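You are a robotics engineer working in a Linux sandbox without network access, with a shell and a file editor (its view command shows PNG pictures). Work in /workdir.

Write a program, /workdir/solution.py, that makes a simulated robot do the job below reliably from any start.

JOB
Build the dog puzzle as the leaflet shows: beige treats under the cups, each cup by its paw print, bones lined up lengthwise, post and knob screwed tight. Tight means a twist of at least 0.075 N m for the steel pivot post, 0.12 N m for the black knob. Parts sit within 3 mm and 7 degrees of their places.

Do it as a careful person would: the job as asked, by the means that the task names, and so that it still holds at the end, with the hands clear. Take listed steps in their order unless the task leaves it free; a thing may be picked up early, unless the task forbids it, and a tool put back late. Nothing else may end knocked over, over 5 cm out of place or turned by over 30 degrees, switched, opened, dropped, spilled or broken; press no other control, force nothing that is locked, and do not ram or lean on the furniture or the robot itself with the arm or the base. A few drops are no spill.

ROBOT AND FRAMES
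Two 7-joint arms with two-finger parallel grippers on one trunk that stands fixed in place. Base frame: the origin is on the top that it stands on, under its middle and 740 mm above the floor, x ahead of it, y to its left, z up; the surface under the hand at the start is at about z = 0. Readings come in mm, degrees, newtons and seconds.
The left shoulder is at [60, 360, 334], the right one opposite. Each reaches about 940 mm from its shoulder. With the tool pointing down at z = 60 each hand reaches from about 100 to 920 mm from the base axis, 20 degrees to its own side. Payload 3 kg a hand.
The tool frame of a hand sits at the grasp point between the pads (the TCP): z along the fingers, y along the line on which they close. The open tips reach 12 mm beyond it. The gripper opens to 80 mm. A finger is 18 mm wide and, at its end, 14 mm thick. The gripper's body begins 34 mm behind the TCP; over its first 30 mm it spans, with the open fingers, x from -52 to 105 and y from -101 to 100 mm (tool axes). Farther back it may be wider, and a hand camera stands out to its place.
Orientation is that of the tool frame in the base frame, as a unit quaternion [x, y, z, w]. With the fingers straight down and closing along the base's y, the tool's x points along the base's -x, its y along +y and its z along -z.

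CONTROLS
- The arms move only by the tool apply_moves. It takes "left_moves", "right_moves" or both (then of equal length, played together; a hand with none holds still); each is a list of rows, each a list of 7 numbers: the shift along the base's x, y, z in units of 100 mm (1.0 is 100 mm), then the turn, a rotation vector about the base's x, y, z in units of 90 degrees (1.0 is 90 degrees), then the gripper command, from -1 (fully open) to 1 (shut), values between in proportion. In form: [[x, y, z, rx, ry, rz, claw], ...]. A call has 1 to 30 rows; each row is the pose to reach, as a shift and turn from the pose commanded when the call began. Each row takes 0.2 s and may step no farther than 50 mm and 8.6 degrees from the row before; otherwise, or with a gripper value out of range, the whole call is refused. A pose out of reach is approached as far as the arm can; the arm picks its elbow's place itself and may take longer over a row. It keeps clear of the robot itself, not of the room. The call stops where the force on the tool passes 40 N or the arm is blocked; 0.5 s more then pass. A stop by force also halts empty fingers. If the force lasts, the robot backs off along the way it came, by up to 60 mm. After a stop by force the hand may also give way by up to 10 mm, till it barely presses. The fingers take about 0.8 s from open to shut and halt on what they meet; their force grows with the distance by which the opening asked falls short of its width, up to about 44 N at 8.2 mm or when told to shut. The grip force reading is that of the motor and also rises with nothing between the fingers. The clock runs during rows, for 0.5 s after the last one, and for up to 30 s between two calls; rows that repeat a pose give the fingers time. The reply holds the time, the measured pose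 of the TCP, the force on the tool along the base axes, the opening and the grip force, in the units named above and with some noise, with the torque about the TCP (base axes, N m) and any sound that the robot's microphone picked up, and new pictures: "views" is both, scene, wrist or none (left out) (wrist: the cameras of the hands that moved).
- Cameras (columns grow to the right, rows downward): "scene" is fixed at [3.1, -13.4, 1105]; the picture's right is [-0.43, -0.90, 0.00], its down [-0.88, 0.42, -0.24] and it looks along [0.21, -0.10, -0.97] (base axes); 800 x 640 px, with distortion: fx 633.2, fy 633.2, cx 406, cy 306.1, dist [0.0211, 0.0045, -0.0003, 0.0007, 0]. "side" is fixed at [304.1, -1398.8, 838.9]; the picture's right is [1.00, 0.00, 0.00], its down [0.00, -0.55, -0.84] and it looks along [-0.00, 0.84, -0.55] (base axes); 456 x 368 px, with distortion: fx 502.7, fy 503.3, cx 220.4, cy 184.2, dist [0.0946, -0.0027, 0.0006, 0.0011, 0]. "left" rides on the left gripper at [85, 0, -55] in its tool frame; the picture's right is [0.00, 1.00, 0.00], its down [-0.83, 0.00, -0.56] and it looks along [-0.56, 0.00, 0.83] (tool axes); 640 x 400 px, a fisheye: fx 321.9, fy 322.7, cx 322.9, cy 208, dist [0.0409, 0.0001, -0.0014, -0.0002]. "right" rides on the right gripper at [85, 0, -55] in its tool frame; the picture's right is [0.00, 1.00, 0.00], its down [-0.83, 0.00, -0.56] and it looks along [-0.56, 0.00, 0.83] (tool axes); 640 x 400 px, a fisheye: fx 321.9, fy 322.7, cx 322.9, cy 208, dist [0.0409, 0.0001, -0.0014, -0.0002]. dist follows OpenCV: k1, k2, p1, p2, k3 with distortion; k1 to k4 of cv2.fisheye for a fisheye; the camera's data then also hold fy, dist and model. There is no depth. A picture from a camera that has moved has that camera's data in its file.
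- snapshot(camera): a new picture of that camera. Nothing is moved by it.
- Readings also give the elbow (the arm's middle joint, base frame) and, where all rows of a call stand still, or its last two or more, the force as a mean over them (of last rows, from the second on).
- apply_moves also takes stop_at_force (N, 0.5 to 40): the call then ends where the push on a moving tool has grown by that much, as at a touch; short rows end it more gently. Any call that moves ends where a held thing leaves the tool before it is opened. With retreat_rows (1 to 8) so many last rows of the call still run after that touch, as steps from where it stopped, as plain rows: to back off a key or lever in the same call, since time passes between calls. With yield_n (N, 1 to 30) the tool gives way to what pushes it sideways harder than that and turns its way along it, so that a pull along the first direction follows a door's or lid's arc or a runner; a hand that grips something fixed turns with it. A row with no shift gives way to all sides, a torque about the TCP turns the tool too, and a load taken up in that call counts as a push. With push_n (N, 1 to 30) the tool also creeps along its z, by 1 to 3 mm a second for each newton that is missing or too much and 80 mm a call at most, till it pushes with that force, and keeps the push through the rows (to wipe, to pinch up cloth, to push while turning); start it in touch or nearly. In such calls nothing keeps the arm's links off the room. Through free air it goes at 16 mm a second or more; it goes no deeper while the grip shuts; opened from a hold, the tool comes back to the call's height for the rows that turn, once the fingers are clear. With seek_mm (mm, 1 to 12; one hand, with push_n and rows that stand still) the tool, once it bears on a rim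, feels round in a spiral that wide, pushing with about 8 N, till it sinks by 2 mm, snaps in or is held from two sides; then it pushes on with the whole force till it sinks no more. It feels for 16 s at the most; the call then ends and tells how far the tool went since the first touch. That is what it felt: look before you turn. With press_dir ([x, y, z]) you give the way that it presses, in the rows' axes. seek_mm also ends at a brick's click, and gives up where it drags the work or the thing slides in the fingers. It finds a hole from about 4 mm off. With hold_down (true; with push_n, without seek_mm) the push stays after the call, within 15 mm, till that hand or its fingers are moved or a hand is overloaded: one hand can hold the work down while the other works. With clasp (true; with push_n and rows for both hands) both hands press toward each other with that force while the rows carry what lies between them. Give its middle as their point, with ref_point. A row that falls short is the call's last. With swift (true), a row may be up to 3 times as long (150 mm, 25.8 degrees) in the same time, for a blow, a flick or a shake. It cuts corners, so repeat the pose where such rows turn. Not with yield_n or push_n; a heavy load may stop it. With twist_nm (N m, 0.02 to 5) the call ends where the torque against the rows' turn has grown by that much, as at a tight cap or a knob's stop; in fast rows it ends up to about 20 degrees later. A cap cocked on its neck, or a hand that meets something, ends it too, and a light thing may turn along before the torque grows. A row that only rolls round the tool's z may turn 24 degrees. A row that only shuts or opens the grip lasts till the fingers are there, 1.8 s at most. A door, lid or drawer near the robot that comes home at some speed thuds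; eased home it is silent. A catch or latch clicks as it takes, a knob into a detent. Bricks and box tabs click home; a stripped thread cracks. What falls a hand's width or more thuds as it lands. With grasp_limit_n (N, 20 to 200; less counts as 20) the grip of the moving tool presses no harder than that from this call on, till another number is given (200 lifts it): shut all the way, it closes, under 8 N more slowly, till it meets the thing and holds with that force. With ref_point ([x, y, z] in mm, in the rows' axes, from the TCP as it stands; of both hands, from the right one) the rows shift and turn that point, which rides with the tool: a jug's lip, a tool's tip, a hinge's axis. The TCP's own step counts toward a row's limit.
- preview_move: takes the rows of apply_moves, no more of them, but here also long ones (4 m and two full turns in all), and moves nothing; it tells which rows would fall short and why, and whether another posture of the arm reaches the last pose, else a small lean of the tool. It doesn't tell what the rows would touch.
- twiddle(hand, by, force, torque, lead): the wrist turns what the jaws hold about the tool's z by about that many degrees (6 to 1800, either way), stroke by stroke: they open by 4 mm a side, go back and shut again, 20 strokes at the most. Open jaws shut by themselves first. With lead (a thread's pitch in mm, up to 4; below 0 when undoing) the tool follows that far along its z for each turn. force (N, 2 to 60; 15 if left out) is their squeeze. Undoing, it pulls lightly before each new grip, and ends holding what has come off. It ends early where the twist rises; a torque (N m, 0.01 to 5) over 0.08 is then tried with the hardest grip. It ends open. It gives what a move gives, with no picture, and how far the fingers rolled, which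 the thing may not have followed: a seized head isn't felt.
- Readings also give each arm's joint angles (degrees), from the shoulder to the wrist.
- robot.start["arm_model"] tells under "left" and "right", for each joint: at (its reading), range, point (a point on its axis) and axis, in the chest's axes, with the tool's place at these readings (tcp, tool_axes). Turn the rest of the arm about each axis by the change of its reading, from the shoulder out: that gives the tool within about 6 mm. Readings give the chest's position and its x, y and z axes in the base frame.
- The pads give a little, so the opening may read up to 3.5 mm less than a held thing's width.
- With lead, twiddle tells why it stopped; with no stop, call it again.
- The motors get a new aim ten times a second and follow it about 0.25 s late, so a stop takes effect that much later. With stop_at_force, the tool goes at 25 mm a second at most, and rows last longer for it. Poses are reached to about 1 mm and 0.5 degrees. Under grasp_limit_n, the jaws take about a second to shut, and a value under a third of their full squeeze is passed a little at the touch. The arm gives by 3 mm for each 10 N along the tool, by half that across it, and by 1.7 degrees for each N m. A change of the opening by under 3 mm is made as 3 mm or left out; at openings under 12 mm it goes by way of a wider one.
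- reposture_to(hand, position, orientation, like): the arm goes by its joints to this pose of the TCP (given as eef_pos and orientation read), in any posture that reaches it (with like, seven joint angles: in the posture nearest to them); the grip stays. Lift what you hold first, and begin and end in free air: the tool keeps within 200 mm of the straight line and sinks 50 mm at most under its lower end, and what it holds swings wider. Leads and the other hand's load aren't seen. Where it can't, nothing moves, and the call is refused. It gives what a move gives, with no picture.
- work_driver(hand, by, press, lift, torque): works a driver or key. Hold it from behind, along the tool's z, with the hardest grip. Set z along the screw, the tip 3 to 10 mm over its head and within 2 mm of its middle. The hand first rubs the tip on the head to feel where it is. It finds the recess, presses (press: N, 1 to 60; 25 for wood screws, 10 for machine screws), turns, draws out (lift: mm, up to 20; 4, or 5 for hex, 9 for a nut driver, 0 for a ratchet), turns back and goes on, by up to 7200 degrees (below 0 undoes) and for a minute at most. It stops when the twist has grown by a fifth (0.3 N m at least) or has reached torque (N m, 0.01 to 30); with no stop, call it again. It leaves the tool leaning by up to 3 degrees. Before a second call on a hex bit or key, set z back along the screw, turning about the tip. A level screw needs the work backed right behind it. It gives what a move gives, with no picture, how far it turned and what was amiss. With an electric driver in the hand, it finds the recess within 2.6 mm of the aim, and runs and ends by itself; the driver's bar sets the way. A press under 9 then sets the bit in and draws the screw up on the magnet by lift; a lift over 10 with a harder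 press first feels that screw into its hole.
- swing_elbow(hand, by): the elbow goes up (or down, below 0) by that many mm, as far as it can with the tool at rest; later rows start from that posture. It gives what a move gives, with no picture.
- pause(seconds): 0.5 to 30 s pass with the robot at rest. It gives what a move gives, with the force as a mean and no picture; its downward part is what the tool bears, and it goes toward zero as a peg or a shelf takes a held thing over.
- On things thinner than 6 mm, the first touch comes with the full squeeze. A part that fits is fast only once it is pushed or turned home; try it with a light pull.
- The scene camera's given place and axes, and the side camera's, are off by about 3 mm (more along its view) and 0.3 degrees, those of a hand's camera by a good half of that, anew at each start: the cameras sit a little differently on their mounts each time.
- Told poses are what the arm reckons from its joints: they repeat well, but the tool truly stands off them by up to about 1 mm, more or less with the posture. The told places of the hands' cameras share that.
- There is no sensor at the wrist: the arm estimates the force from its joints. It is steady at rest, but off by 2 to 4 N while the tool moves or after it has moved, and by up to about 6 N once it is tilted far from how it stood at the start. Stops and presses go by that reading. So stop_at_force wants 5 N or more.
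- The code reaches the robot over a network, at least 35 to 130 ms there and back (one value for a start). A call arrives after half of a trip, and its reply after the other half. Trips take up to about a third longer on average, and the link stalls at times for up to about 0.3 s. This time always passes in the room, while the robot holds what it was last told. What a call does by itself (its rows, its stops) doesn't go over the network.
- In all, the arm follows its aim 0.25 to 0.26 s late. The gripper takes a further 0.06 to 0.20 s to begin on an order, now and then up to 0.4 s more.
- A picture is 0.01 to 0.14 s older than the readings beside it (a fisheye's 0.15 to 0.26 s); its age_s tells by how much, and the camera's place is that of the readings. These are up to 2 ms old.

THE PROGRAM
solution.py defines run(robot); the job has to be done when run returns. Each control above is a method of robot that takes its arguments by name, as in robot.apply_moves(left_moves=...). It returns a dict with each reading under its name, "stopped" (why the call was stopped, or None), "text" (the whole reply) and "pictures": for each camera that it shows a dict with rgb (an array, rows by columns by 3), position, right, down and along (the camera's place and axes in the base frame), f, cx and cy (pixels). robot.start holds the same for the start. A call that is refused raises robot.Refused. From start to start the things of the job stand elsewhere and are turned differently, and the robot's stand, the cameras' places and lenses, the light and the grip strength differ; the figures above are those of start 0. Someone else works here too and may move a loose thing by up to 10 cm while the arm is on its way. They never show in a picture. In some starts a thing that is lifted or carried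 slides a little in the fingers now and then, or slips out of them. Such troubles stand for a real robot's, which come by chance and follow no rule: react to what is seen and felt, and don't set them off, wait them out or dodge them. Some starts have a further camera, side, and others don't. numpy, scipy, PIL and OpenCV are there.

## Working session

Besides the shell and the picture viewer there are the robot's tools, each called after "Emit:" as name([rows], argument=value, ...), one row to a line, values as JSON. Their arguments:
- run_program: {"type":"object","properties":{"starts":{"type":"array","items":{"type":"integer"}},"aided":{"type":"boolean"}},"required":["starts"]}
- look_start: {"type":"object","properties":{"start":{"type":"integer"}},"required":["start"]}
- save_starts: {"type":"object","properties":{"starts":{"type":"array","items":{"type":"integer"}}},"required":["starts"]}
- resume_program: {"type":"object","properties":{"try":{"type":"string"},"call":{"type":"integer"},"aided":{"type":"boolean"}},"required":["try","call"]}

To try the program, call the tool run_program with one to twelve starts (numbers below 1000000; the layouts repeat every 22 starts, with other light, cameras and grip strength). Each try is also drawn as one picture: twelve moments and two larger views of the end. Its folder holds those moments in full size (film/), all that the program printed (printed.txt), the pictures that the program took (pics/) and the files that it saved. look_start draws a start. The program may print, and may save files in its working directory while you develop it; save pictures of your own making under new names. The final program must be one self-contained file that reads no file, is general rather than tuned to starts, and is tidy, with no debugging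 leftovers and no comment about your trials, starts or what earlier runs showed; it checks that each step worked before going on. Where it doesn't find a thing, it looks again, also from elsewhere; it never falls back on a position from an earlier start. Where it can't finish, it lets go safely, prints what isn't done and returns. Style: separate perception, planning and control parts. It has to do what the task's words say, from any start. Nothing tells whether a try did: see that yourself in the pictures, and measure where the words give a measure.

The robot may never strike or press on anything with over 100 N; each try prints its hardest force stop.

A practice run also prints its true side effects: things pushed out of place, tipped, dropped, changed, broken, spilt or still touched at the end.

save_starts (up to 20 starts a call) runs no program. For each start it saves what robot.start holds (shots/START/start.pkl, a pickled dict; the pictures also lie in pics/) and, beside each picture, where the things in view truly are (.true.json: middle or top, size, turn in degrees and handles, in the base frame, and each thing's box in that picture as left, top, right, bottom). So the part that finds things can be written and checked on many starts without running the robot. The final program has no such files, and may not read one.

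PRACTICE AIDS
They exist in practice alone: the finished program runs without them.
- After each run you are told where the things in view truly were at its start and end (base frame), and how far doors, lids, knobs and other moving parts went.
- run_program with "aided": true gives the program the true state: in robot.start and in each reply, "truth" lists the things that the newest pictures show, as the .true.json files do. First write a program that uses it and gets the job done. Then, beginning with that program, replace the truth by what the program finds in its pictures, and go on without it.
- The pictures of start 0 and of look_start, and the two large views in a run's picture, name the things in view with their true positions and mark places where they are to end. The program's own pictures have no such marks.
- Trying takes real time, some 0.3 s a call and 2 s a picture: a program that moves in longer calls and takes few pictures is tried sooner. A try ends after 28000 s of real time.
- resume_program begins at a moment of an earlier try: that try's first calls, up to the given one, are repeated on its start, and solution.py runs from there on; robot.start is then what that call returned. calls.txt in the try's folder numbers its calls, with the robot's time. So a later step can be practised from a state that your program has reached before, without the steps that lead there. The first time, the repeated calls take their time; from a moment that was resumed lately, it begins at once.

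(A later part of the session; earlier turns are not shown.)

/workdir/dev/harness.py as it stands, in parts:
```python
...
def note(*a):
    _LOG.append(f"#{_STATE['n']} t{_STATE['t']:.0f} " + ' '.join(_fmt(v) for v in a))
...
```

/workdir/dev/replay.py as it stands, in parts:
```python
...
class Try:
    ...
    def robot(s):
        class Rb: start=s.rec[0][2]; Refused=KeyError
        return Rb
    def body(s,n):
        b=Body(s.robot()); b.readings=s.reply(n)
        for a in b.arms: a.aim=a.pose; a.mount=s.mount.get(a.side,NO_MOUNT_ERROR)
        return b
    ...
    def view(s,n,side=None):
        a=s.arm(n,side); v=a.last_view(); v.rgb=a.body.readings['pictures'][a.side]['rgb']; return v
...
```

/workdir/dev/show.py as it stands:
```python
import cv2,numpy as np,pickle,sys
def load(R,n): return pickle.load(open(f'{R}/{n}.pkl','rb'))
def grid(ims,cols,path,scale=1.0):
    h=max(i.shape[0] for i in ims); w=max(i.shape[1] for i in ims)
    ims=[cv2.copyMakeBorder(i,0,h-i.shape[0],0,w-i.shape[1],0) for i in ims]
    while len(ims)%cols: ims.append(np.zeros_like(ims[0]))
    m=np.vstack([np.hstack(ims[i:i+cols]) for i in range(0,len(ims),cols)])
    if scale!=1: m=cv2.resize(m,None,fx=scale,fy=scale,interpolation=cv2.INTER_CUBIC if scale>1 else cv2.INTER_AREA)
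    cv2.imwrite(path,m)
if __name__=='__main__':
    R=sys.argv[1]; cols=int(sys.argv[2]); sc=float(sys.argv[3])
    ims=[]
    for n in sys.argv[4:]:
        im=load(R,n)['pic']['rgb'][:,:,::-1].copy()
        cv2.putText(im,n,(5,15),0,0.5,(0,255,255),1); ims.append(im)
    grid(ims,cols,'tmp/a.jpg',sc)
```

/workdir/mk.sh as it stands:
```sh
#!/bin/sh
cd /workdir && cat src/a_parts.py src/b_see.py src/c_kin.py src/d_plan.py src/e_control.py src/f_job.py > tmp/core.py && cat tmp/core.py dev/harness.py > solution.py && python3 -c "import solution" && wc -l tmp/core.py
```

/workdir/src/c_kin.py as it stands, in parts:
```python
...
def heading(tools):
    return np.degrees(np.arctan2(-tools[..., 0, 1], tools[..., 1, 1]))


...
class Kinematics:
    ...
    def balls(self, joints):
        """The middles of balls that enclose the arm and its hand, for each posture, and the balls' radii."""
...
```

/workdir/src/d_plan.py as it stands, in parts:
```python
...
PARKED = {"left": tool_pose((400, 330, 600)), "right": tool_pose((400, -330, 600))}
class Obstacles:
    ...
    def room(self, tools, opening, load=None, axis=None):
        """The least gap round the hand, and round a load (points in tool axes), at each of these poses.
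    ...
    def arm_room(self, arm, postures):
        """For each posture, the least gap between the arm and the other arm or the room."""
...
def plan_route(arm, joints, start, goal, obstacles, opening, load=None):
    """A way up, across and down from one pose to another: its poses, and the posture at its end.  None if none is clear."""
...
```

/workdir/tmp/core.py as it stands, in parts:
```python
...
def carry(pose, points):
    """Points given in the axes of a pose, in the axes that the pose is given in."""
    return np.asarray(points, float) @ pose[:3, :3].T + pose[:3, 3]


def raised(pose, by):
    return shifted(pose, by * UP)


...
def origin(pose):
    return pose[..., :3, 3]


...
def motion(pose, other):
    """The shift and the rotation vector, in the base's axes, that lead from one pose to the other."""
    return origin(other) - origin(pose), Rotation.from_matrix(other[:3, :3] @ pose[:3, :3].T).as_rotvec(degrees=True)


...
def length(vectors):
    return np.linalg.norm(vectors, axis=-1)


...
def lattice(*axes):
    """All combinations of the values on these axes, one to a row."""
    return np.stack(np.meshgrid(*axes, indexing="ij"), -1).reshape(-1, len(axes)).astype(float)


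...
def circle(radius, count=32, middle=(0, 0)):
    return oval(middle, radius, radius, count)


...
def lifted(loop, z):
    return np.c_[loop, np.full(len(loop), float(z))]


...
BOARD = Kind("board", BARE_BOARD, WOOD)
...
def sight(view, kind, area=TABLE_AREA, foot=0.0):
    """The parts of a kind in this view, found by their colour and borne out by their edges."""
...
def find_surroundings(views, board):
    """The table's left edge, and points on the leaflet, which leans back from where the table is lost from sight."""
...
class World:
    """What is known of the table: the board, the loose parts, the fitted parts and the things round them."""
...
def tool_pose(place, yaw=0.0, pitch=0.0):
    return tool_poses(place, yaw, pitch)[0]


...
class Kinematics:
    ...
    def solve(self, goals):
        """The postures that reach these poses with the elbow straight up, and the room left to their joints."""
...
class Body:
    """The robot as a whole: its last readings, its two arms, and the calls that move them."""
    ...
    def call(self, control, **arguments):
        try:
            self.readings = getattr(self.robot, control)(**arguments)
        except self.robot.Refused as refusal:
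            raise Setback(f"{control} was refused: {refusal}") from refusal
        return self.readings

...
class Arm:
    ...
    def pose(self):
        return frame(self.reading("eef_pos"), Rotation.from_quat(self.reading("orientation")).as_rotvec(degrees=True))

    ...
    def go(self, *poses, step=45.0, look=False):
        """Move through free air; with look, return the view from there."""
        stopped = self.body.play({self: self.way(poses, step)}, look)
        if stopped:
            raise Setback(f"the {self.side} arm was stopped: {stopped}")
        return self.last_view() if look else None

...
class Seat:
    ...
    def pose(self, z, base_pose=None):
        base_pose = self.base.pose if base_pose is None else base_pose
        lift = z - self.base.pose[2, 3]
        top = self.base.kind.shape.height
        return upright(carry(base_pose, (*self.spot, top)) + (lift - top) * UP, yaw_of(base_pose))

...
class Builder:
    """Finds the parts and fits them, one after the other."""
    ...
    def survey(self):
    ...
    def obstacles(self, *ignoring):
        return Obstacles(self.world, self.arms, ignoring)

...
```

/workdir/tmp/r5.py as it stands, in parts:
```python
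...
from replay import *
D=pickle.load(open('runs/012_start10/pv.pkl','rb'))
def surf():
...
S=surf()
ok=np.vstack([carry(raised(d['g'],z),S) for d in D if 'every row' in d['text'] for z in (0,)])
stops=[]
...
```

```bash
cd /workdir && cat > tmp/r6.py <<'E'
import sys; sys.path.insert(0,'dev')
from replay import *
D=pickle.load(open('runs/012_start10/pv.pkl','rb'))
def boxpts(b,step=7): return lattice(*[np.linspace(lo,hi,int((hi-lo)/step)+2) for lo,hi in np.array(b,float).T])
cam=boxpts([(-21,-21,-23),(21,21,0)]); A=np.array([[-.83,0,-.56],[0,1,0],[-.56,0,.83]]); cam=cam@A+(85,0,-55)
parts={'fing':np.vstack([boxpts([(-9,40,-38),(9,54,12)]),boxpts([(-9,-54,-38),(9,-40,12)])]),'body':boxpts([(-22,-101,-100),(22,101,-37)]),'box':boxpts([(-52,-20,-105),(-22,20,-49)]),'cam':cam,'wrist':np.vstack([lifted(circle(44),z) for z in range(-200,-100,10)])}
def dbox(P,lo,hi):
    q=np.abs(P-(np.add(lo,hi)/2))-np.subtract(hi,lo)/2; return length(np.maximum(q,0))+np.minimum(q.max(1),0)
def shapes(P):
    Q=P.copy(); Q[:,1]=abs(Q[:,1])-360; Q[:,0]-=60
    r=length(Q[:,:2]); 
    return dict(box=dbox(Q,(-154,-94,0),(72,94,140)).min(),cyl=length(np.c_[np.maximum(r-72,0),np.maximum(Q[:,2]-140,0)]).min())
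print('stop poses')
for d in D:
    m=re.search(r"short: row 6 \(row 6: the arm would meet the robot's body; short by ([\d.]+) mm and 0.0",d['text'])
    if m and d['mode']!=2 and 3<float(m[1])<72:
        g=raised(d['g'],float(m[1])); r={k:shapes(carry(g,v)) for k,v in parts.items()}
        k=min(r,key=lambda k:r[k]['box']); Q=carry(g,parts[k]); Q[:,1]=abs(Q[:,1])-360; Q[:,0]-=60; q=Q[dbox(Q,(-154,-94,0),(72,94,140)).argmin()]
        print(k,q.round(),{k:(round(v['box']),round(v['cyl'])) for k,v in r.items() if v['box']<45})
for k in parts:
    v=[shapes(carry(d['g'],parts[k])) for d in D if 'every row' in d['text']]
    print(k,np.sort([x['box'] for x in v])[:10].round(),np.sort([x['cyl'] for x in v])[:10].round())
E
python3 tmp/r6.py
```

```text
stop poses
body [ 98. -15. 150.] {'body': (28, 29), 'box': (34, 74)}
fing [  60. -103.  141.] {'fing': (9, 47), 'body': (12, 13)}
cam [ 60. -76. 142.] {'cam': (2, 21)}
body [ 75. -98. 136.] {'fing': (16, 48), 'body': (5, 51), 'box': (10, 34)}
box [ 64. -88. 157.] {'fing': (40, 47), 'body': (25, 31), 'box': (17, 28)}
body [ 23. -98. 140.] {'body': (4, 28)}
body [ 82. -38. 151.] {'body': (15, 22)}
cam [ 67. -41. 151.] {'fing': (17, 60), 'body': (22, 68), 'cam': (11, 11)}
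cam [96. 44. 58.] {'cam': (24, 32)}
body [ 73. -97. 142.] {'fing': (11, 54), 'body': (4, 48), 'box': (16, 31)}
body [ 14. -96. 145.] {'body': (6, 26)}
cam [ 45. -73. 149.] {'cam': (9, 16)}
body [ 70. -88. 132.] {'fing': (2, 44), 'body': (-2, 34), 'cam': (9, 9)}
body [ 73. -99. 142.] {'fing': (33, 63), 'body': (6, 51), 'box': (14, 29)}
cam [ 29. -71. 147.] {'body': (34, 53), 'cam': (7, 9)}
body [ 39. -93. 140.] {'body': (0, 28)}
cam [ 27. -95. 138.] {'cam': (1, 22)}
cam [ 69. -91. 132.] {'body': (20, 23), 'cam': (-3, 42)}
cam [ 74. -96. 142.] {'cam': (3, 19)}
body [ 84. -48. 147.] {'fing': (23, 62), 'body': (14, 26)}
body [ 83.  21. 157.] {'body': (20, 22)}
body [  6. -93. 149.] {'body': (9, 23)}
body [ 85. -98. 139.] {'fing': (25, 50), 'body': (13, 51), 'box': (28, 32)}
body [ 76.  -6. 157.] {'fing': (33, 43), 'body': (18, 18)}
cam [ 60.  61. 124.] {'fing': (34, 34), 'body': (23, 31), 'cam': (-12, 13)}
cam [  7. -90. 147.] {'fing': (31, 63), 'body': (17, 40), 'cam': (7, 19)}
body [ 60. -71. 155.] {'fing': (26, 54), 'body': (15, 21)}
body [ 94.   0. 156.] {'body': (27, 27)}
body [ 53. -71. 155.] {'fing': (25, 63), 'body': (15, 23)}
body [ 71. -96. 138.] {'fing': (23, 42), 'body': (2, 46), 'box': (11, 31)}
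body [ 60. -82. 115.] {'fing': (32, 78), 'body': (-12, 29)}
cam [ 71. -42. 151.] {'fing': (13, 48), 'body': (20, 52), 'cam': (11, 15)}
body [ 30. -97. 146.] {'fing': (27, 73), 'body': (7, 29)}
body [ 89. -61. 143.] {'body': (17, 29)}
body [ 94. -13. 153.] {'body': (26, 26)}
cam [ 49. -90. 139.] {'cam': (-1, 23)}
body [ 91. -18. 150.] {'body': (22, 23)}
body [ 71. -69. 154.] {'fing': (30, 53), 'body': (14, 15)}
body [-78. -89. 124.] {'fing': (4, 30), 'body': (-5, 46), 'cam': (45, 53)}
body [ -5. -95. 145.] {'fing': (45, 68), 'body': (5, 24), 'cam': (32, 75)}
fing [ 74. -99.  86.] {'fing': (6, 52), 'body': (7, 53), 'box': (16, 34)}
fing [  59. -100.  105.] {'fing': (6, 45), 'body': (13, 26)}
cam [ 71.  16. 152.] {'fing': (43, 46), 'cam': (12, 12)}
fing [  13. -105.   88.] {'fing': (11, 34), 'body': (12, 41), 'box': (15, 30)}
fing [  29. -100.   50.] {'fing': (6, 32), 'body': (24, 58), 'cam': (9, 18)}
body [ 79. -96. 145.] {'fing': (23, 68), 'body': (9, 51), 'box': (17, 27)}
fing [ 74. -99. 134.] {'fing': (5, 48), 'body': (6, 34), 'box': (19, 28)}
cam [ 71. -95. 149.] {'fing': (15, 34), 'body': (17, 59), 'cam': (9, 18)}
body [ 94.  24. 144.] {'body': (23, 26)}
fing [-1.  5.  6.  8.  9.  9. 11. 13. 14. 15.] [33. 34. 39. 40. 40. 41. 42. 42. 44. 46.]
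body [-12. -10.  -9.  -8.  -6.  -6.  -5.  -5.  -5.  -4.] [26. 26. 27. 28. 28. 29. 29. 29. 30. 30.]
box [-6.  4. 10. 12. 12. 19. 19. 21. 22. 23.] [34. 36. 37. 40. 44. 47. 47. 47. 48. 54.]
cam [-14.  -7.  -5.  -0.   3.   4.   4.   6.   8.   9.] [16. 20. 22. 23. 24. 24. 25. 26. 26. 27.]
wrist [ 9.  9. 10. 19. 22. 27. 28. 29. 31. 33.] [43. 53. 54. 54. 55. 56. 58. 58. 66. 68.]
```

```bash
cd /workdir && cat > dev/e10.py <<'E'
def run(robot):
    import pickle
    B=Builder(robot); B.survey(); W=B.world
    pickle.dump(dict(board=W.board.pose,edge=W.left_edge,leaflet=W.leaflet,loose=[(p.kind.name,p.pose,p.score) for p in W.loose],cups=[c.name for c in B.cups]),open('world.pkl','wb'))
E
./mk.sh; cat tmp/core.py dev/e10.py dev/harness.py > solution.py
```

```text
1553 tmp/core.py
```

Emit:
run_program(starts=[44,45,46,47,48,49,50,51,52,53,54], aided=true)

```text
start 44: the program ran to its end; ended at 25 s after 8 calls; force stops 0; side effects: none; picture: runs/013_start44/film.png
truly, at the start (base frame, mm): puzzle board middle [318.0, -225.0, 15.0], turned -89.0 degrees; beige dog treat middle [156.0, -66.0, 8.0], turned 114.0 degrees; red hiding cup middle [368.0, 162.0, 26.0], turned 21.0 degrees; beige dog treat middle [112.0, 7.0, 8.0], turned -60.0 degrees; blue hiding cup middle [220.0, 182.0, 26.0], turned -44.0 degrees; beige dog treat middle [353.0, -1.0, 8.0], turned -104.0 degrees; yellow hiding cup middle [507.0, -106.0, 26.0], turned 54.0 degrees; beige dog treat middle [346.0, 66.0, 8.0], turned -170.0 degrees; green hiding cup middle [637.0, 49.0, 26.0], turned -67.0 degrees; orange treat bone middle [112.0, -528.0, 11.0], turned 80.0 degrees; brown dog treat middle [240.0, -15.0, 8.0], turned 23.0 degrees; brown dog treat middle [261.0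, 65.0, 8.0], turned -113.0 degrees; teal treat bone middle [301.0, -509.0, 11.0], turned -54.0 degrees; brown dog treat middle [522.0, -11.0, 8.0], turned -147.0 degrees; brown dog treat middle [572.0, -52.0, 8.0], turned -173.0 degrees; white cover bone middle [414.0, -480.0, 8.0], turned -90.0 degrees
truly, at the end (base frame, mm): puzzle board middle [318.0, -225.0, 15.0], turned -89.0 degrees; beige dog treat middle [156.0, -66.0, 8.0], turned 114.0 degrees; red hiding cup middle [368.0, 162.0, 26.0], turned 21.0 degrees; beige dog treat middle [112.0, 7.0, 8.0], turned -60.0 degrees; blue hiding cup middle [220.0, 182.0, 26.0], turned -44.0 degrees; beige dog treat middle [353.0, -1.0, 8.0], turned -104.0 degrees; yellow hiding cup middle [507.0, -106.0, 26.0], turned 54.0 degrees; beige dog treat middle [346.0, 66.0, 8.0], turned -170.0 degrees; green hiding cup middle [637.0, 49.0, 26.0], turned -67.0 degrees; orange treat bone middle [112.0, -528.0, 11.0], turned 80.0 degrees; brown dog treat middle [240.0, -15.0, 8.0], turned 23.0 degrees; brown dog treat middle [261.0, 65.0, 8.0], turned -113.0 degrees; teal treat bone middle [301.0, -509.0, 11.0], turned -54.0 degrees; brown dog treat middle [522.0, -11.0, 8.0], turned -147.0 degrees; brown dog treat middle [572.0, -52.0, 8.0], turned -173.0 degrees; white cover bone middle [414.0, -480.0, 8.0], turned -90.0 degrees
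CRASH ^^^^^^^^^^^^^^^^^^^^^^^^^^^^^^^^^^^^^^^^^^^^^^^^^^
  File "solution.py", line 1273, in travel
    self.make_way(arm)
    ~~~~~~~~~~~~~^^^^^
  File "solution.py", line 1282, in make_way
    self.park(other)
    ~~~~~~~~~^^^^^^^
  File "solution.py", line 1287, in park
    raise Setback(f"the {arm.side} arm has no clear way to its rest")
<run_path>.Setback: the left arm has no clear way to its rest

start 45: the program ran to its end; ended at 25 s after 8 calls; force stops 0; side effects: none; picture: runs/013_start45/film.png
truly, at the start (base frame, mm): puzzle board middle [279.0, -220.0, 15.0], turned -95.0 degrees; beige dog treat middle [160.0, 55.0, 8.0], turned 12.0 degrees; red hiding cup middle [317.0, 238.0, 26.0], turned -97.0 degrees; beige dog treat middle [166.0, 4.0, 8.0], turned 159.0 degrees; blue hiding cup middle [125.0, 117.0, 26.0], turned -77.0 degrees; beige dog treat middle [264.0, -12.0, 8.0], turned -146.0 degrees; yellow hiding cup middle [479.0, -77.0, 26.0], turned -14.0 degrees; beige dog treat middle [255.0, 98.0, 8.0], turned -68.0 degrees; green hiding cup middle [626.0, 59.0, 26.0], turned 128.0 degrees; orange treat bone middle [150.0, -521.0, 11.0], turned 31.0 degrees; brown dog treat middle [358.0, 42.0, 8.0], turned -84.0 degrees; brown dog treat middle [377.0, 143.0, 8.0], turned 88.0 degrees; teal treat bone middle [338.0, -493.0, 11.0], turned -98.0 degrees; brown dog treat middle [470.0, 5.0, 8.0], turned -148.0 degrees; brown dog treat middle [500.0, 74.0, 8.0], turned 145.0 degrees; white cover bone middle [448.0, -507.0, 8.0], turned -68.0 degrees
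truly, at the end (base frame, mm): puzzle board middle [279.0, -220.0, 15.0], turned -95.0 degrees; beige dog treat middle [160.0, 55.0, 8.0], turned 12.0 degrees; red hiding cup middle [317.0, 238.0, 26.0], turned -97.0 degrees; beige dog treat middle [166.0, 4.0, 8.0], turned 159.0 degrees; blue hiding cup middle [125.0, 117.0, 26.0], turned -77.0 degrees; beige dog treat middle [264.0, -12.0, 8.0], turned -146.0 degrees; yellow hiding cup middle [479.0, -77.0, 26.0], turned -14.0 degrees; beige dog treat middle [255.0, 98.0, 8.0], turned -68.0 degrees; green hiding cup middle [626.0, 59.0, 26.0], turned 128.0 degrees; orange treat bone middle [150.0, -521.0, 11.0], turned 31.0 degrees; brown dog treat middle [358.0, 42.0, 8.0], turned -84.0 degrees; brown dog treat middle [377.0, 143.0, 8.0], turned 88.0 degrees; teal treat bone middle [338.0, -493.0, 11.0], turned -98.0 degrees; brown dog treat middle [470.0, 5.0, 8.0], turned -148.0 degrees; brown dog treat middle [500.0, 74.0, 8.0], turned 145.0 degrees; white cover bone middle [448.0, -507.0, 8.0], turned -68.0 degrees
CRASH ^^^^^^^^^^^^^^^^^^^^^^^^^^^^^^^^^^^^^^^^^^^^^^^^^^
  File "solution.py", line 1273, in travel
    self.make_way(arm)
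    ~~~~~~~~~~~~~^^^^^
  File "solution.py", line 1282, in make_way
    self.park(other)
    ~~~~~~~~~^^^^^^^
  File "solution.py", line 1287, in park
    raise Setback(f"the {arm.side} arm has no clear way to its rest")
<run_path>.Setback: the left arm has no clear way to its rest

start 46: the program ran to its end; ended at 27 s after 8 calls; force stops 0; side effects: none; picture: runs/013_start46/film.png
truly, at the start (base frame, mm): puzzle board middle [279.0, -247.0, 15.0], turned 91.0 degrees; beige dog treat middle [111.0, -55.0, 8.0], turned -96.0 degrees; red hiding cup middle [360.0, 124.0, 26.0], turned -100.0 degrees; beige dog treat middle [244.0, 24.0, 8.0], turned -138.0 degrees; blue hiding cup middle [168.0, 211.0, 26.0], turned -144.0 degrees; beige dog treat middle [362.0, -37.0, 8.0], turned 51.0 degrees; yellow hiding cup middle [435.0, -133.0, 26.0], turned -155.0 degrees; beige dog treat middle [240.0, 87.0, 8.0], turned 164.0 degrees; green hiding cup middle [510.0, 154.0, 26.0], turned -95.0 degrees; orange treat bone middle [193.0, -550.0, 11.0], turned 144.0 degrees; brown dog treat middle [472.0, -49.0, 8.0], turned -97.0 degrees; brown dog treat middle [389.0, 56.0, 8.0], turned 118.0 degrees; teal treat bone middle [341.0, -534.0, 11.0], turned 91.0 degrees; brown dog treat middle [414.0, -24.0, 8.0], turned 94.0 degrees; brown dog treat middle [563.0, -15.0, 8.0], turned 42.0 degrees; white cover bone middle [429.0, -485.0, 8.0], turned -91.0 degrees
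truly, at the end (base frame, mm): puzzle board middle [279.0, -247.0, 15.0], turned 91.0 degrees; beige dog treat middle [111.0, -55.0, 8.0], turned -96.0 degrees; red hiding cup middle [360.0, 124.0, 26.0], turned -100.0 degrees; beige dog treat middle [244.0, 24.0, 8.0], turned -138.0 degrees; blue hiding cup middle [168.0, 211.0, 26.0], turned -144.0 degrees; beige dog treat middle [362.0, -37.0, 8.0], turned 51.0 degrees; yellow hiding cup middle [435.0, -133.0, 26.0], turned -155.0 degrees; beige dog treat middle [240.0, 87.0, 8.0], turned 164.0 degrees; green hiding cup middle [510.0, 154.0, 26.0], turned -95.0 degrees; orange treat bone middle [193.0, -550.0, 11.0], turned 144.0 degrees; brown dog treat middle [472.0, -49.0, 8.0], turned -97.0 degrees; brown dog treat middle [389.0, 56.0, 8.0], turned 118.0 degrees; teal treat bone middle [341.0, -534.0, 11.0], turned 91.0 degrees; brown dog treat middle [414.0, -24.0, 8.0], turned 94.0 degrees; brown dog treat middle [563.0, -15.0, 8.0], turned 42.0 degrees; white cover bone middle [429.0, -485.0, 8.0], turned -91.0 degrees
CRASH ^^^^^^^^^^^^^^^^^^^^^^^^^^^^^^^^^^^^^^^^^^^^^^^^^^
  File "solution.py", line 1273, in travel
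    self.make_way(arm)
    ~~~~~~~~~~~~~^^^^^
  File "solution.py", line 1282, in make_way
    self.park(other)
    ~~~~~~~~~^^^^^^^
  File "solution.py", line 1287, in park
    raise Setback(f"the {arm.side} arm has no clear way to its rest")
<run_path>.Setback: the left arm has no clear way to its rest

start 47: the program ran to its end; ended at 26 s after 8 calls; force stops 0; side effects: none; picture: runs/013_start47/film.png
truly, at the start (base frame, mm): puzzle board middle [300.0, -184.0, 15.0], turned -86.0 degrees; beige dog treat middle [152.0, -88.0, 8.0], turned -67.0 degrees; red hiding cup middle [340.0, 177.0, 26.0], turned -107.0 degrees; beige dog treat middle [244.0, 110.0, 8.0], turned -151.0 degrees; blue hiding cup middle [152.0, 61.0, 26.0], turned 170.0 degrees; beige dog treat middle [247.0, 17.0, 8.0], turned -94.0 degrees; yellow hiding cup middle [497.0, -90.0, 26.0], turned -1.0 degrees; beige dog treat middle [402.0, 63.0, 8.0], turned -94.0 degrees; green hiding cup middle [374.0, 283.0, 26.0], turned 7.0 degrees; orange treat bone middle [217.0, -517.0, 11.0], turned 116.0 degrees; brown dog treat middle [426.0, 18.0, 8.0], turned -92.0 degrees; brown dog treat middle [454.0, 93.0, 8.0], turned 54.0 degrees; teal treat bone middle [337.0, -463.0, 11.0], turned -100.0 degrees; brown dog treat middle [594.0, -65.0, 8.0], turned 139.0 degrees; brown dog treat middle [554.0, 4.0, 8.0], turned -53.0 degrees; white cover bone middle [432.0, -505.0, 8.0], turned -87.0 degrees
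truly, at the end (base frame, mm): puzzle board middle [300.0, -184.0, 15.0], turned -86.0 degrees; beige dog treat middle [152.0, -88.0, 8.0], turned -67.0 degrees; red hiding cup middle [340.0, 177.0, 26.0], turned -107.0 degrees; beige dog treat middle [244.0, 110.0, 8.0], turned -151.0 degrees; blue hiding cup middle [152.0, 61.0, 26.0], turned 170.0 degrees; beige dog treat middle [247.0, 17.0, 8.0], turned -94.0 degrees; yellow hiding cup middle [497.0, -90.0, 26.0], turned -1.0 degrees; beige dog treat middle [402.0, 63.0, 8.0], turned -94.0 degrees; green hiding cup middle [374.0, 283.0, 26.0], turned 7.0 degrees; orange treat bone middle [217.0, -517.0, 11.0], turned 116.0 degrees; brown dog treat middle [426.0, 18.0, 8.0], turned -92.0 degrees; brown dog treat middle [454.0, 93.0, 8.0], turned 54.0 degrees; teal treat bone middle [337.0, -463.0, 11.0], turned -100.0 degrees; brown dog treat middle [594.0, -65.0, 8.0], turned 139.0 degrees; brown dog treat middle [554.0, 4.0, 8.0], turned -53.0 degrees; white cover bone middle [432.0, -505.0, 8.0], turned -87.0 degrees
CRASH ^^^^^^^^^^^^^^^^^^^^^^^^^^^^^^^^^^^^^^^^^^^^^^^^^^
  File "solution.py", line 1273, in travel
    self.make_way(arm)
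    ~~~~~~~~~~~~~^^^^^
  File "solution.py", line 1282, in make_way
    self.park(other)
    ~~~~~~~~~^^^^^^^
  File "solution.py", line 1287, in park
    raise Setback(f"the {arm.side} arm has no clear way to its rest")
<run_path>.Setback: the left arm has no clear way to its rest

start 48: the program ran to its end; ended at 41 s after 13 calls; force stops 0; side effects: none; picture: runs/013_start48/film.png
truly, at the start (base frame, mm): puzzle board middle [257.0, 181.0, 15.0], turned 89.0 degrees; beige dog treat middle [188.0, 377.0, 8.0], turned 138.0 degrees; red hiding cup middle [318.0, 570.0, 26.0], turned -77.0 degrees; beige dog treat middle [149.0, 477.0, 8.0], turned -141.0 degrees; blue hiding cup middle [132.0, 587.0, 26.0], turned 16.0 degrees; beige dog treat middle [241.0, 419.0, 8.0], turned -47.0 degrees; yellow hiding cup middle [425.0, 359.0, 26.0], turned -111.0 degrees; beige dog treat middle [283.0, 481.0, 8.0], turned -108.0 degrees; green hiding cup middle [532.0, 568.0, 26.0], turned 165.0 degrees; orange treat bone middle [210.0, -105.0, 11.0], turned 80.0 degrees; brown dog treat middle [357.0, 391.0, 8.0], turned -80.0 degrees; brown dog treat middle [356.0, 439.0, 8.0], turned 144.0 degrees; teal treat bone middle [305.0, -137.0, 11.0], turned -98.0 degrees; brown dog treat middle [516.0, 343.0, 8.0], turned 75.0 degrees; brown dog treat middle [452.0, 542.0, 8.0], turned -93.0 degrees; white cover bone middle [434.0, -200.0, 8.0], turned -31.0 degrees
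truly, at the end (base frame, mm): puzzle board middle [257.0, 181.0, 15.0], turned 89.0 degrees; beige dog treat middle [188.0, 377.0, 8.0], turned 138.0 degrees; red hiding cup middle [318.0, 570.0, 26.0], turned -77.0 degrees; beige dog treat middle [149.0, 477.0, 8.0], turned -141.0 degrees; blue hiding cup middle [132.0, 587.0, 26.0], turned 16.0 degrees; beige dog treat middle [241.0, 419.0, 8.0], turned -47.0 degrees; yellow hiding cup middle [425.0, 359.0, 26.0], turned -111.0 degrees; beige dog treat middle [283.0, 481.0, 8.0], turned -108.0 degrees; green hiding cup middle [532.0, 568.0, 26.0], turned 165.0 degrees; orange treat bone middle [210.0, -105.0, 11.0], turned 80.0 degrees; brown dog treat middle [357.0, 391.0, 8.0], turned -80.0 degrees; brown dog treat middle [356.0, 439.0, 8.0], turned 144.0 degrees; teal treat bone middle [305.0, -137.0, 11.0], turned -98.0 degrees; brown dog treat middle [516.0, 343.0, 8.0], turned 75.0 degrees; brown dog treat middle [452.0, 542.0, 8.0], turned -93.0 degrees; white cover bone middle [434.0, -200.0, 8.0], turned -31.0 degrees

start 49: the program ran to its end; ended at 25 s after 8 calls; force stops 0; side effects: none; picture: runs/013_start49/film.png
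truly, at the start (base frame, mm): puzzle board middle [260.0, -185.0, 15.0], turned -84.0 degrees; beige dog treat middle [117.0, -32.0, 8.0], turned -7.0 degrees; red hiding cup middle [320.0, 203.0, 26.0], turned -80.0 degrees; beige dog treat middle [256.0, 107.0, 8.0], turned -122.0 degrees; blue hiding cup middle [124.0, 177.0, 26.0], turned -170.0 degrees; beige dog treat middle [247.0, 36.0, 8.0], turned -60.0 degrees; yellow hiding cup middle [436.0, -138.0, 26.0], turned 71.0 degrees; beige dog treat middle [320.0, 67.0, 8.0], turned -111.0 degrees; green hiding cup middle [478.0, 161.0, 26.0], turned -162.0 degrees; orange treat bone middle [208.0, -457.0, 11.0], turned -39.0 degrees; brown dog treat middle [355.0, 15.0, 8.0], turned -90.0 degrees; brown dog treat middle [310.0, 122.0, 8.0], turned -110.0 degrees; teal treat bone middle [335.0, -447.0, 11.0], turned -95.0 degrees; brown dog treat middle [527.0, -35.0, 8.0], turned 14.0 degrees; brown dog treat middle [481.0, 68.0, 8.0], turned -64.0 degrees; white cover bone middle [405.0, -633.0, 8.0], turned -33.0 degrees
truly, at the end (base frame, mm): puzzle board middle [260.0, -185.0, 15.0], turned -84.0 degrees; beige dog treat middle [117.0, -32.0, 8.0], turned -7.0 degrees; red hiding cup middle [320.0, 203.0, 26.0], turned -80.0 degrees; beige dog treat middle [256.0, 107.0, 8.0], turned -122.0 degrees; blue hiding cup middle [124.0, 177.0, 26.0], turned -170.0 degrees; beige dog treat middle [247.0, 36.0, 8.0], turned -60.0 degrees; yellow hiding cup middle [436.0, -138.0, 26.0], turned 71.0 degrees; beige dog treat middle [320.0, 67.0, 8.0], turned -111.0 degrees; green hiding cup middle [478.0, 161.0, 26.0], turned -162.0 degrees; orange treat bone middle [208.0, -457.0, 11.0], turned -39.0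 degrees; brown dog treat middle [355.0, 15.0, 8.0], turned -90.0 degrees; brown dog treat middle [310.0, 122.0, 8.0], turned -110.0 degrees; teal treat bone middle [335.0, -447.0, 11.0], turned -95.0 degrees; brown dog treat middle [527.0, -35.0, 8.0], turned 14.0 degrees; brown dog treat middle [481.0, 68.0, 8.0], turned -64.0 degrees; white cover bone middle [405.0, -633.0, 8.0], turned -33.0 degrees
CRASH ^^^^^^^^^^^^^^^^^^^^^^^^^^^^^^^^^^^^^^^^^^^^^^^^^^
  File "solution.py", line 1273, in travel
    self.make_way(arm)
    ~~~~~~~~~~~~~^^^^^
  File "solution.py", line 1282, in make_way
    self.park(other)
    ~~~~~~~~~^^^^^^^
  File "solution.py", line 1287, in park
    raise Setback(f"the {arm.side} arm has no clear way to its rest")
<run_path>.Setback: the left arm has no clear way to its rest

start 50: the program ran to its end; ended at 27 s after 8 calls; force stops 0; side effects: none; picture: runs/013_start50/film.png
truly, at the start (base frame, mm): puzzle board middle [285.0, -228.0, 15.0], turned -80.0 degrees; beige dog treat middle [180.0, 17.0, 8.0], turned -89.0 degrees; red hiding cup middle [328.0, 164.0, 26.0], turned -161.0 degrees; beige dog treat middle [372.0, -23.0, 8.0], turned 85.0 degrees; blue hiding cup middle [184.0, 182.0, 26.0], turned -113.0 degrees; beige dog treat middle [383.0, 45.0, 8.0], turned -89.0 degrees; yellow hiding cup middle [441.0, -250.0, 26.0], turned -15.0 degrees; beige dog treat middle [256.0, 15.0, 8.0], turned -114.0 degrees; green hiding cup middle [413.0, 233.0, 26.0], turned 114.0 degrees; orange treat bone middle [111.0, -509.0, 11.0], turned -126.0 degrees; brown dog treat middle [436.0, -24.0, 8.0], turned -36.0 degrees; brown dog treat middle [342.0, 100.0, 8.0], turned -99.0 degrees; teal treat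 bone middle [286.0, -523.0, 11.0], turned -99.0 degrees; brown dog treat middle [487.0, -176.0, 8.0], turned 107.0 degrees; brown dog treat middle [477.0, 27.0, 8.0], turned 28.0 degrees; white cover bone middle [452.0, -482.0, 8.0], turned 24.0 degrees
truly, at the end (base frame, mm): puzzle board middle [285.0, -228.0, 15.0], turned -80.0 degrees; beige dog treat middle [180.0, 17.0, 8.0], turned -89.0 degrees; red hiding cup middle [328.0, 164.0, 26.0], turned -161.0 degrees; beige dog treat middle [372.0, -23.0, 8.0], turned 85.0 degrees; blue hiding cup middle [184.0, 182.0, 26.0], turned -113.0 degrees; beige dog treat middle [383.0, 45.0, 8.0], turned -89.0 degrees; yellow hiding cup middle [441.0, -250.0, 26.0], turned -15.0 degrees; beige dog treat middle [256.0, 15.0, 8.0], turned -114.0 degrees; green hiding cup middle [413.0, 233.0, 26.0], turned 114.0 degrees; orange treat bone middle [111.0, -509.0, 11.0], turned -126.0 degrees; brown dog treat middle [436.0, -24.0, 8.0], turned -36.0 degrees; brown dog treat middle [342.0, 100.0, 8.0], turned -99.0 degrees; teal treat bone middle [286.0, -523.0, 11.0], turned -99.0 degrees; brown dog treat middle [487.0, -176.0, 8.0], turned 107.0 degrees; brown dog treat middle [477.0, 27.0, 8.0], turned 28.0 degrees; white cover bone middle [452.0, -482.0, 8.0], turned 24.0 degrees
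CRASH ^^^^^^^^^^^^^^^^^^^^^^^^^^^^^^^^^^^^^^^^^^^^^^^^^^
  File "solution.py", line 1273, in travel
    self.make_way(arm)
    ~~~~~~~~~~~~~^^^^^
  File "solution.py", line 1282, in make_way
    self.park(other)
    ~~~~~~~~~^^^^^^^
  File "solution.py", line 1287, in park
    raise Setback(f"the {arm.side} arm has no clear way to its rest")
<run_path>.Setback: the left arm has no clear way to its rest

start 51: the program ran to its end; ended at 41 s after 13 calls; force stops 0; side effects: none; picture: runs/013_start51/film.png
truly, at the start (base frame, mm): puzzle board middle [286.0, -121.0, 15.0], turned -83.0 degrees; beige dog treat middle [206.0, 158.0, 8.0], turned 178.0 degrees; red hiding cup middle [319.0, 326.0, 26.0], turned -21.0 degrees; beige dog treat middle [250.0, 235.0, 8.0], turned -174.0 degrees; blue hiding cup middle [148.0, 216.0, 26.0], turned 173.0 degrees; beige dog treat middle [291.0, 84.0, 8.0], turned -115.0 degrees; yellow hiding cup middle [440.0, -27.0, 26.0], turned -77.0 degrees; beige dog treat middle [431.0, 74.0, 8.0], turned -73.0 degrees; green hiding cup middle [528.0, 230.0, 26.0], turned -138.0 degrees; orange treat bone middle [181.0, -475.0, 11.0], turned 162.0 degrees; brown dog treat middle [241.0, 111.0, 8.0], turned -89.0 degrees; brown dog treat middle [344.0, 96.0, 8.0], turned -101.0 degrees; teal treat bone middle [340.0, -443.0, 11.0], turned -100.0 degrees; brown dog treat middle [496.0, 132.0, 8.0], turned 174.0 degrees; brown dog treat middle [300.0, 205.0, 8.0], turned -55.0 degrees; white cover bone middle [435.0, -436.0, 8.0], turned 85.0 degrees
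truly, at the end (base frame, mm): puzzle board middle [286.0, -121.0, 15.0], turned -83.0 degrees; beige dog treat middle [206.0, 158.0, 8.0], turned 178.0 degrees; red hiding cup middle [319.0, 326.0, 26.0], turned -21.0 degrees; beige dog treat middle [250.0, 235.0, 8.0], turned -174.0 degrees; blue hiding cup middle [148.0, 216.0, 26.0], turned 173.0 degrees; beige dog treat middle [291.0, 84.0, 8.0], turned -115.0 degrees; yellow hiding cup middle [440.0, -27.0, 26.0], turned -77.0 degrees; beige dog treat middle [431.0, 74.0, 8.0], turned -73.0 degrees; green hiding cup middle [528.0, 230.0, 26.0], turned -138.0 degrees; orange treat bone middle [181.0, -475.0, 11.0], turned 162.0 degrees; brown dog treat middle [241.0, 111.0, 8.0], turned -89.0 degrees; brown dog treat middle [344.0, 96.0, 8.0], turned -101.0 degrees; teal treat bone middle [340.0, -443.0, 11.0], turned -100.0 degrees; brown dog treat middle [496.0, 132.0, 8.0], turned 174.0 degrees; brown dog treat middle [300.0, 205.0, 8.0], turned -55.0 degrees; white cover bone middle [435.0, -436.0, 8.0], turned 85.0 degrees

start 52: the program ran to its end; ended at 26 s after 8 calls; force stops 0; side effects: none; picture: runs/013_start52/film.png
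truly, at the start (base frame, mm): puzzle board middle [261.0, -222.0, 15.0], turned -87.0 degrees; beige dog treat middle [155.0, -20.0, 8.0], turned -15.0 degrees; red hiding cup middle [296.0, 145.0, 26.0], turned -104.0 degrees; beige dog treat middle [69.0, 73.0, 8.0], turned 148.0 degrees; blue hiding cup middle [81.0, 172.0, 26.0], turned -95.0 degrees; beige dog treat middle [283.0, 5.0, 8.0], turned 163.0 degrees; yellow hiding cup middle [427.0, -130.0, 26.0], turned 96.0 degrees; beige dog treat middle [322.0, 75.0, 8.0], turned -73.0 degrees; green hiding cup middle [603.0, 137.0, 26.0], turned -62.0 degrees; orange treat bone middle [191.0, -523.0, 11.0], turned -68.0 degrees; brown dog treat middle [338.0, 13.0, 8.0], turned -105.0 degrees; brown dog treat middle [361.0, 169.0, 8.0], turned 0.0 degrees; teal treat bone middle [315.0, -519.0, 11.0], turned -101.0 degrees; brown dog treat middle [584.0, -35.0, 8.0], turned 115.0 degrees; brown dog treat middle [458.0, 82.0, 8.0], turned -113.0 degrees; white cover bone middle [473.0, -504.0, 8.0], turned -67.0 degrees
truly, at the end (base frame, mm): puzzle board middle [261.0, -222.0, 15.0], turned -87.0 degrees; beige dog treat middle [155.0, -20.0, 8.0], turned -15.0 degrees; red hiding cup middle [296.0, 145.0, 26.0], turned -104.0 degrees; beige dog treat middle [69.0, 73.0, 8.0], turned 148.0 degrees; blue hiding cup middle [81.0, 172.0, 26.0], turned -95.0 degrees; beige dog treat middle [283.0, 5.0, 8.0], turned 163.0 degrees; yellow hiding cup middle [427.0, -130.0, 26.0], turned 96.0 degrees; beige dog treat middle [322.0, 75.0, 8.0], turned -73.0 degrees; green hiding cup middle [603.0, 137.0, 26.0], turned -62.0 degrees; orange treat bone middle [191.0, -523.0, 11.0], turned -68.0 degrees; brown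 dog treat middle [338.0, 13.0, 8.0], turned -105.0 degrees; brown dog treat middle [361.0, 169.0, 8.0], turned 0.0 degrees; teal treat bone middle [315.0, -519.0, 11.0], turned -101.0 degrees; brown dog treat middle [584.0, -35.0, 8.0], turned 115.0 degrees; brown dog treat middle [458.0, 82.0, 8.0], turned -113.0 degrees; white cover bone middle [473.0, -504.0, 8.0], turned -67.0 degrees
CRASH ^^^^^^^^^^^^^^^^^^^^^^^^^^^^^^^^^^^^^^^^^^^^^^^^^^
  File "solution.py", line 1273, in travel
    self.make_way(arm)
    ~~~~~~~~~~~~~^^^^^
  File "solution.py", line 1282, in make_way
    self.park(other)
    ~~~~~~~~~^^^^^^^
  File "solution.py", line 1287, in park
    raise Setback(f"the {arm.side} arm has no clear way to its rest")
<run_path>.Setback: the left arm has no clear way to its rest

start 53: the program ran to its end; ended at 39 s after 12 calls; force stops 0; side effects: none; picture: runs/013_start53/film.png
truly, at the start (base frame, mm): puzzle board middle [284.0, 186.0, 15.0], turned 96.0 degrees; beige dog treat middle [165.0, 387.0, 8.0], turned -107.0 degrees; red hiding cup middle [351.0, 670.0, 26.0], turned 18.0 degrees; beige dog treat middle [314.0, 522.0, 8.0], turned 87.0 degrees; blue hiding cup middle [211.0, 555.0, 26.0], turned -111.0 degrees; beige dog treat middle [272.0, 395.0, 8.0], turned 32.0 degrees; yellow hiding cup middle [463.0, 346.0, 26.0], turned 100.0 degrees; beige dog treat middle [239.0, 448.0, 8.0], turned -70.0 degrees; green hiding cup middle [595.0, 529.0, 26.0], turned -156.0 degrees; orange treat bone middle [122.0, -106.0, 11.0], turned -98.0 degrees; brown dog treat middle [381.0, 392.0, 8.0], turned -105.0 degrees; brown dog treat middle [438.0, 451.0, 8.0], turned 166.0 degrees; teal treat bone middle [322.0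, -114.0, 11.0], turned -111.0 degrees; brown dog treat middle [501.0, 463.0, 8.0], turned -94.0 degrees; brown dog treat middle [324.0, 441.0, 8.0], turned 28.0 degrees; white cover bone middle [431.0, -178.0, 8.0], turned -79.0 degrees
truly, at the end (base frame, mm): puzzle board middle [284.0, 186.0, 15.0], turned 96.0 degrees; beige dog treat middle [165.0, 387.0, 8.0], turned -107.0 degrees; red hiding cup middle [351.0, 670.0, 26.0], turned 18.0 degrees; beige dog treat middle [314.0, 522.0, 8.0], turned 87.0 degrees; blue hiding cup middle [211.0, 555.0, 26.0], turned -111.0 degrees; beige dog treat middle [272.0, 395.0, 8.0], turned 32.0 degrees; yellow hiding cup middle [463.0, 346.0, 26.0], turned 100.0 degrees; beige dog treat middle [239.0, 448.0, 8.0], turned -70.0 degrees; green hiding cup middle [595.0, 529.0, 26.0], turned -156.0 degrees; orange treat bone middle [122.0, -106.0, 11.0], turned -98.0 degrees; brown dog treat middle [381.0, 392.0, 8.0], turned -105.0 degrees; brown dog treat middle [438.0, 451.0, 8.0], turned 166.0 degrees; teal treat bone middle [322.0, -114.0, 11.0], turned -111.0 degrees; brown dog treat middle [501.0, 463.0, 8.0], turned -94.0 degrees; brown dog treat middle [324.0, 441.0, 8.0], turned 28.0 degrees; white cover bone middle [431.0, -178.0, 8.0], turned -79.0 degrees

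start 54: the program ran to its end; ended at 40 s after 13 calls; force stops 0; side effects: none; picture: runs/013_start54/film.png
truly, at the start (base frame, mm): puzzle board middle [305.0, -10.0, 15.0], turned -90.0 degrees; beige dog treat middle [201.0, 206.0, 8.0], turned -42.0 degrees; red hiding cup middle [332.0, 444.0, 26.0], turned -37.0 degrees; beige dog treat middle [215.0, 321.0, 8.0], turned 99.0 degrees; blue hiding cup middle [88.0, 210.0, 26.0], turned 8.0 degrees; beige dog treat middle [325.0, 244.0, 8.0], turned -16.0 degrees; yellow hiding cup middle [587.0, 142.0, 26.0], turned -73.0 degrees; beige dog treat middle [302.0, 361.0, 8.0], turned -121.0 degrees; green hiding cup middle [402.0, 318.0, 26.0], turned -161.0 degrees; orange treat bone middle [192.0, -226.0, 11.0], turned -175.0 degrees; brown dog treat middle [403.0, 208.0, 8.0], turned 80.0 degrees; brown dog treat middle [330.0, 292.0, 8.0], turned 160.0 degrees; teal treat bone middle [282.0, -347.0, 11.0], turned 166.0 degrees; brown dog treat middle [501.0, 189.0, 8.0], turned 121.0 degrees; brown dog treat middle [576.0, 217.0, 8.0], turned 162.0 degrees; white cover bone middle [440.0, -313.0, 8.0], turned -106.0 degrees
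truly, at the end (base frame, mm): puzzle board middle [305.0, -10.0, 15.0], turned -90.0 degrees; beige dog treat middle [201.0, 206.0, 8.0], turned -42.0 degrees; red hiding cup middle [332.0, 444.0, 26.0], turned -37.0 degrees; beige dog treat middle [215.0, 321.0, 8.0], turned 99.0 degrees; blue hiding cup middle [88.0, 210.0, 26.0], turned 8.0 degrees; beige dog treat middle [325.0, 244.0, 8.0], turned -16.0 degrees; yellow hiding cup middle [587.0, 142.0, 26.0], turned -73.0 degrees; beige dog treat middle [302.0, 361.0, 8.0], turned -121.0 degrees; green hiding cup middle [402.0, 318.0, 26.0], turned -161.0 degrees; orange treat bone middle [192.0, -226.0, 11.0], turned -175.0 degrees; brown dog treat middle [403.0, 208.0, 8.0], turned 80.0 degrees; brown dog treat middle [330.0, 292.0, 8.0], turned 160.0 degrees; teal treat bone middle [282.0, -347.0, 11.0], turned 166.0 degrees; brown dog treat middle [501.0, 189.0, 8.0], turned 121.0 degrees; brown dog treat middle [576.0, 217.0, 8.0], turned 162.0 degrees; white cover bone middle [440.0, -313.0, 8.0], turned -106.0 degrees
```

```bash
cd /workdir
cat > tmp/r7.py <<'E'
import sys; sys.path.insert(0,'dev')
from replay import *
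T=Try('013_start44'); B=Builder(T.robot()); B.body=T.body(8); B.arms=B.body.arms
vs=[T.view(n,s) for n in(2,3) for s in('left','right')]
board=max((p for v in vs for p in sight(v,BOARD)),key=lambda p:p.score).pose
B.world=World(board,*find_surroundings(vs,board)); print(B.world.left_edge, B.world.leaflet[B.world.leaflet[:,2]==0][::4,:2].tolist())
a=B.arms[0]; ob=B.obstacles(); print(a.joints,origin(a.aim),heading(a.aim),ob.arm_room(a,a.joints),ob.arm_room(a,a.parked_posture),a.parked_posture)
m,r=a.kinematics.balls(a.parked_posture); print((m[0,:,1]+r).round())
print(ob.room([PARKED['left']],80))
K=a.kinematics; tr=K.track
def track(j,way):
    p=tr(j,way); print('track',None if p is None else (ob.arm_room(a,p).min(),p[ob.arm_room(a,p).argmin()],p[-1])); return p
K.track=track
print(plan_route(a,a.joints,a.aim,PARKED['left'],ob,80))
E
python3 tmp/r7.py
```

```text
450.0 [[635.0, -870.0], [615.0, -830.0], [580.0, -790.0], [545.0, -750.0], [530.0, -710.0], [530.0, -670.0], [530.0, -630.0], [530.0, -590.0], [535.0, -530.0], [535.0, -490.0], [535.0, -450.0], [535.0, -410.0], [540.0, -370.0], [540.0, -330.0]]
[ 94.2  24.7 -30.9 104.2  15.1  55.3  55.4] [ 315.4 -226.3  230.5] -1.4896078458184965 [91.24] [45.1] [  5.05 -33.16   0.   110.71   0.03 102.45   5.06]
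[344. 419. 494. 426. 429. 432. 434. 437. 373. 429. 485. 432. 426. 419. 413. 406. 400. 341. 325. 308. 386. 386. 386. 302. 347. 393. 438. 366. 366.]
[60.]
track (np.float64(-143.3104834198333), array([ 76.5 , -50.16, -35.02, 108.27, -28.65, 113.33,  40.1 ]), array([ 76.5 , -50.16, -35.02, 108.27, -28.65, 113.33,  40.1 ]))
track (np.float64(-143.9071655101826), array([ 76.69, -50.26, -35.06, 108.25, -28.75, 113.41,  40.22]), array([ 76.69, -50.26, -35.06, 108.25, -28.75, 113.41,  40.22]))
track (np.float64(-144.2507919971108), array([ 76.81, -50.32, -35.08, 108.24, -28.81, 113.45,  40.29]), array([ 76.81, -50.32, -35.08, 108.24, -28.81, 113.45,  40.29]))
track (np.float64(-144.8930912269476), array([ 77.02, -50.43, -35.12, 108.22, -28.91, 113.54,  40.43]), array([ 77.02, -50.43, -35.12, 108.22, -28.91, 113.54,  40.43]))
track (np.float64(-145.31968082410265), array([ 77.16, -50.51, -35.15, 108.21, -28.98, 113.6 ,  40.52]), array([ 77.16, -50.51, -35.15, 108.21, -28.98, 113.6 ,  40.52]))
track (np.float64(-145.44313984331336), array([ 77.2 , -50.53, -35.16, 108.2 , -29.  , 113.61,  40.55]), array([ 77.2 , -50.53, -35.16, 108.2 , -29.  , 113.61,  40.55]))
track (np.float64(-147.03787314867634), array([ 77.74, -50.81, -35.26, 108.16, -29.27, 113.83,  40.89]), array([ 77.74, -50.81, -35.26, 108.16, -29.27, 113.83,  40.89]))
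track (np.float64(-147.10784618626076), array([ 77.76, -50.82, -35.27, 108.15, -29.28, 113.84,  40.9 ]), array([ 77.76, -50.82, -35.27, 108.15, -29.28, 113.84,  40.9 ]))
track (np.float64(-147.09169086694953), array([ 77.76, -50.82, -35.27, 108.15, -29.28, 113.84,  40.9 ]), array([ 77.76, -50.82, -35.27, 108.15, -29.28, 113.84,  40.9 ]))
track (np.float64(-149.64682914160642), array([ 78.63, -51.28, -35.43, 108.08, -29.71, 114.2 ,  41.46]), array([ 78.63, -51.28, -35.43, 108.08, -29.71, 114.2 ,  41.46]))
track (np.float64(-149.31803026196303), array([ 78.52, -51.22, -35.41, 108.09, -29.65, 114.15,  41.39]), array([ 78.52, -51.22, -35.41, 108.09, -29.65, 114.15,  41.39]))
track (np.float64(-149.3210764786761), array([ 78.52, -51.22, -35.41, 108.09, -29.65, 114.15,  41.39]), array([ 78.52, -51.22, -35.41, 108.09, -29.65, 114.15,  41.39]))
track (np.float64(-151.95424266924044), array([ 79.43, -51.71, -35.57, 108.  , -30.11, 114.54,  41.98]), array([ 79.43, -51.71, -35.57, 108.  , -30.11, 114.54,  41.98]))
track (np.float64(-151.3415584223926), array([ 79.22, -51.6 , -35.53, 108.02, -30.  , 114.45,  41.84]), array([ 79.22, -51.6 , -35.53, 108.02, -30.  , 114.45,  41.84]))
track (np.float64(-151.2164110943072), array([ 79.18, -51.57, -35.53, 108.03, -29.98, 114.43,  41.81]), array([ 79.18, -51.57, -35.53, 108.03, -29.98, 114.43,  41.81]))
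None
```

```bash
cd /workdir && ls runs/013_start48/film; cat runs/013_start48/calls.txt | cut -c1-150; cat > dev/e11.py <<'E'
def run(robot):
    body=Body(robot); a,b=body.arms
    def rp(arm,pose):
        q0=arm.joints; t0=body.readings['time_s']; q=arm.kinematics.solve(pose[None])[0][0]
        r=body.call('reposture_to',hand=arm.side,position=origin(pose).tolist(),orientation=Rotation.from_matrix(pose[:3,:3]).as_quat().tolist(),like=q.tolist())
        arm.aim=pose
        note('rp',arm.side,'t',t0,r['time_s'],'dq',q-q0,'err',arm.joints-q,*motion(pose,arm.pose),r['stopped'],r['text'][-150:].split('\n')[-1])
    rp(b,PARKED['right'])
    rp(a,tool_pose((300,-200,260),100,-20))
    rp(a,tool_pose((600,200,200),-100,10))
    rp(a,tool_pose((600,200,230),-100,10))
    rp(a,tool_pose((500,100,230),-100,10))
    a.go(raised(a.aim,-50)); note(*motion(a.aim,a.pose))
E
cat tmp/core.py dev/e11.py dev/harness.py > solution.py
```

```text
00_0s.png
01_6s.png
02_6s.png
03_13s.png
04_20s.png
05_20s.png
06_27s.png
07_27s.png
08_33s.png
09_41s.png
10_41s.png
11_41s.png
1 1.4 s apply_moves
2 4.0 s apply_moves
3 5.9 s apply_moves
4 8.9 s apply_moves
5 13.5 s apply_moves
6 15.7 s apply_moves
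7 19.7 s apply_moves
8 23.8 s apply_moves
9 27.4 s apply_moves
10 28.7 s reposture_to
11 32.9 s apply_moves
12 37.0 s apply_moves
13 41.0 s apply_moves
```

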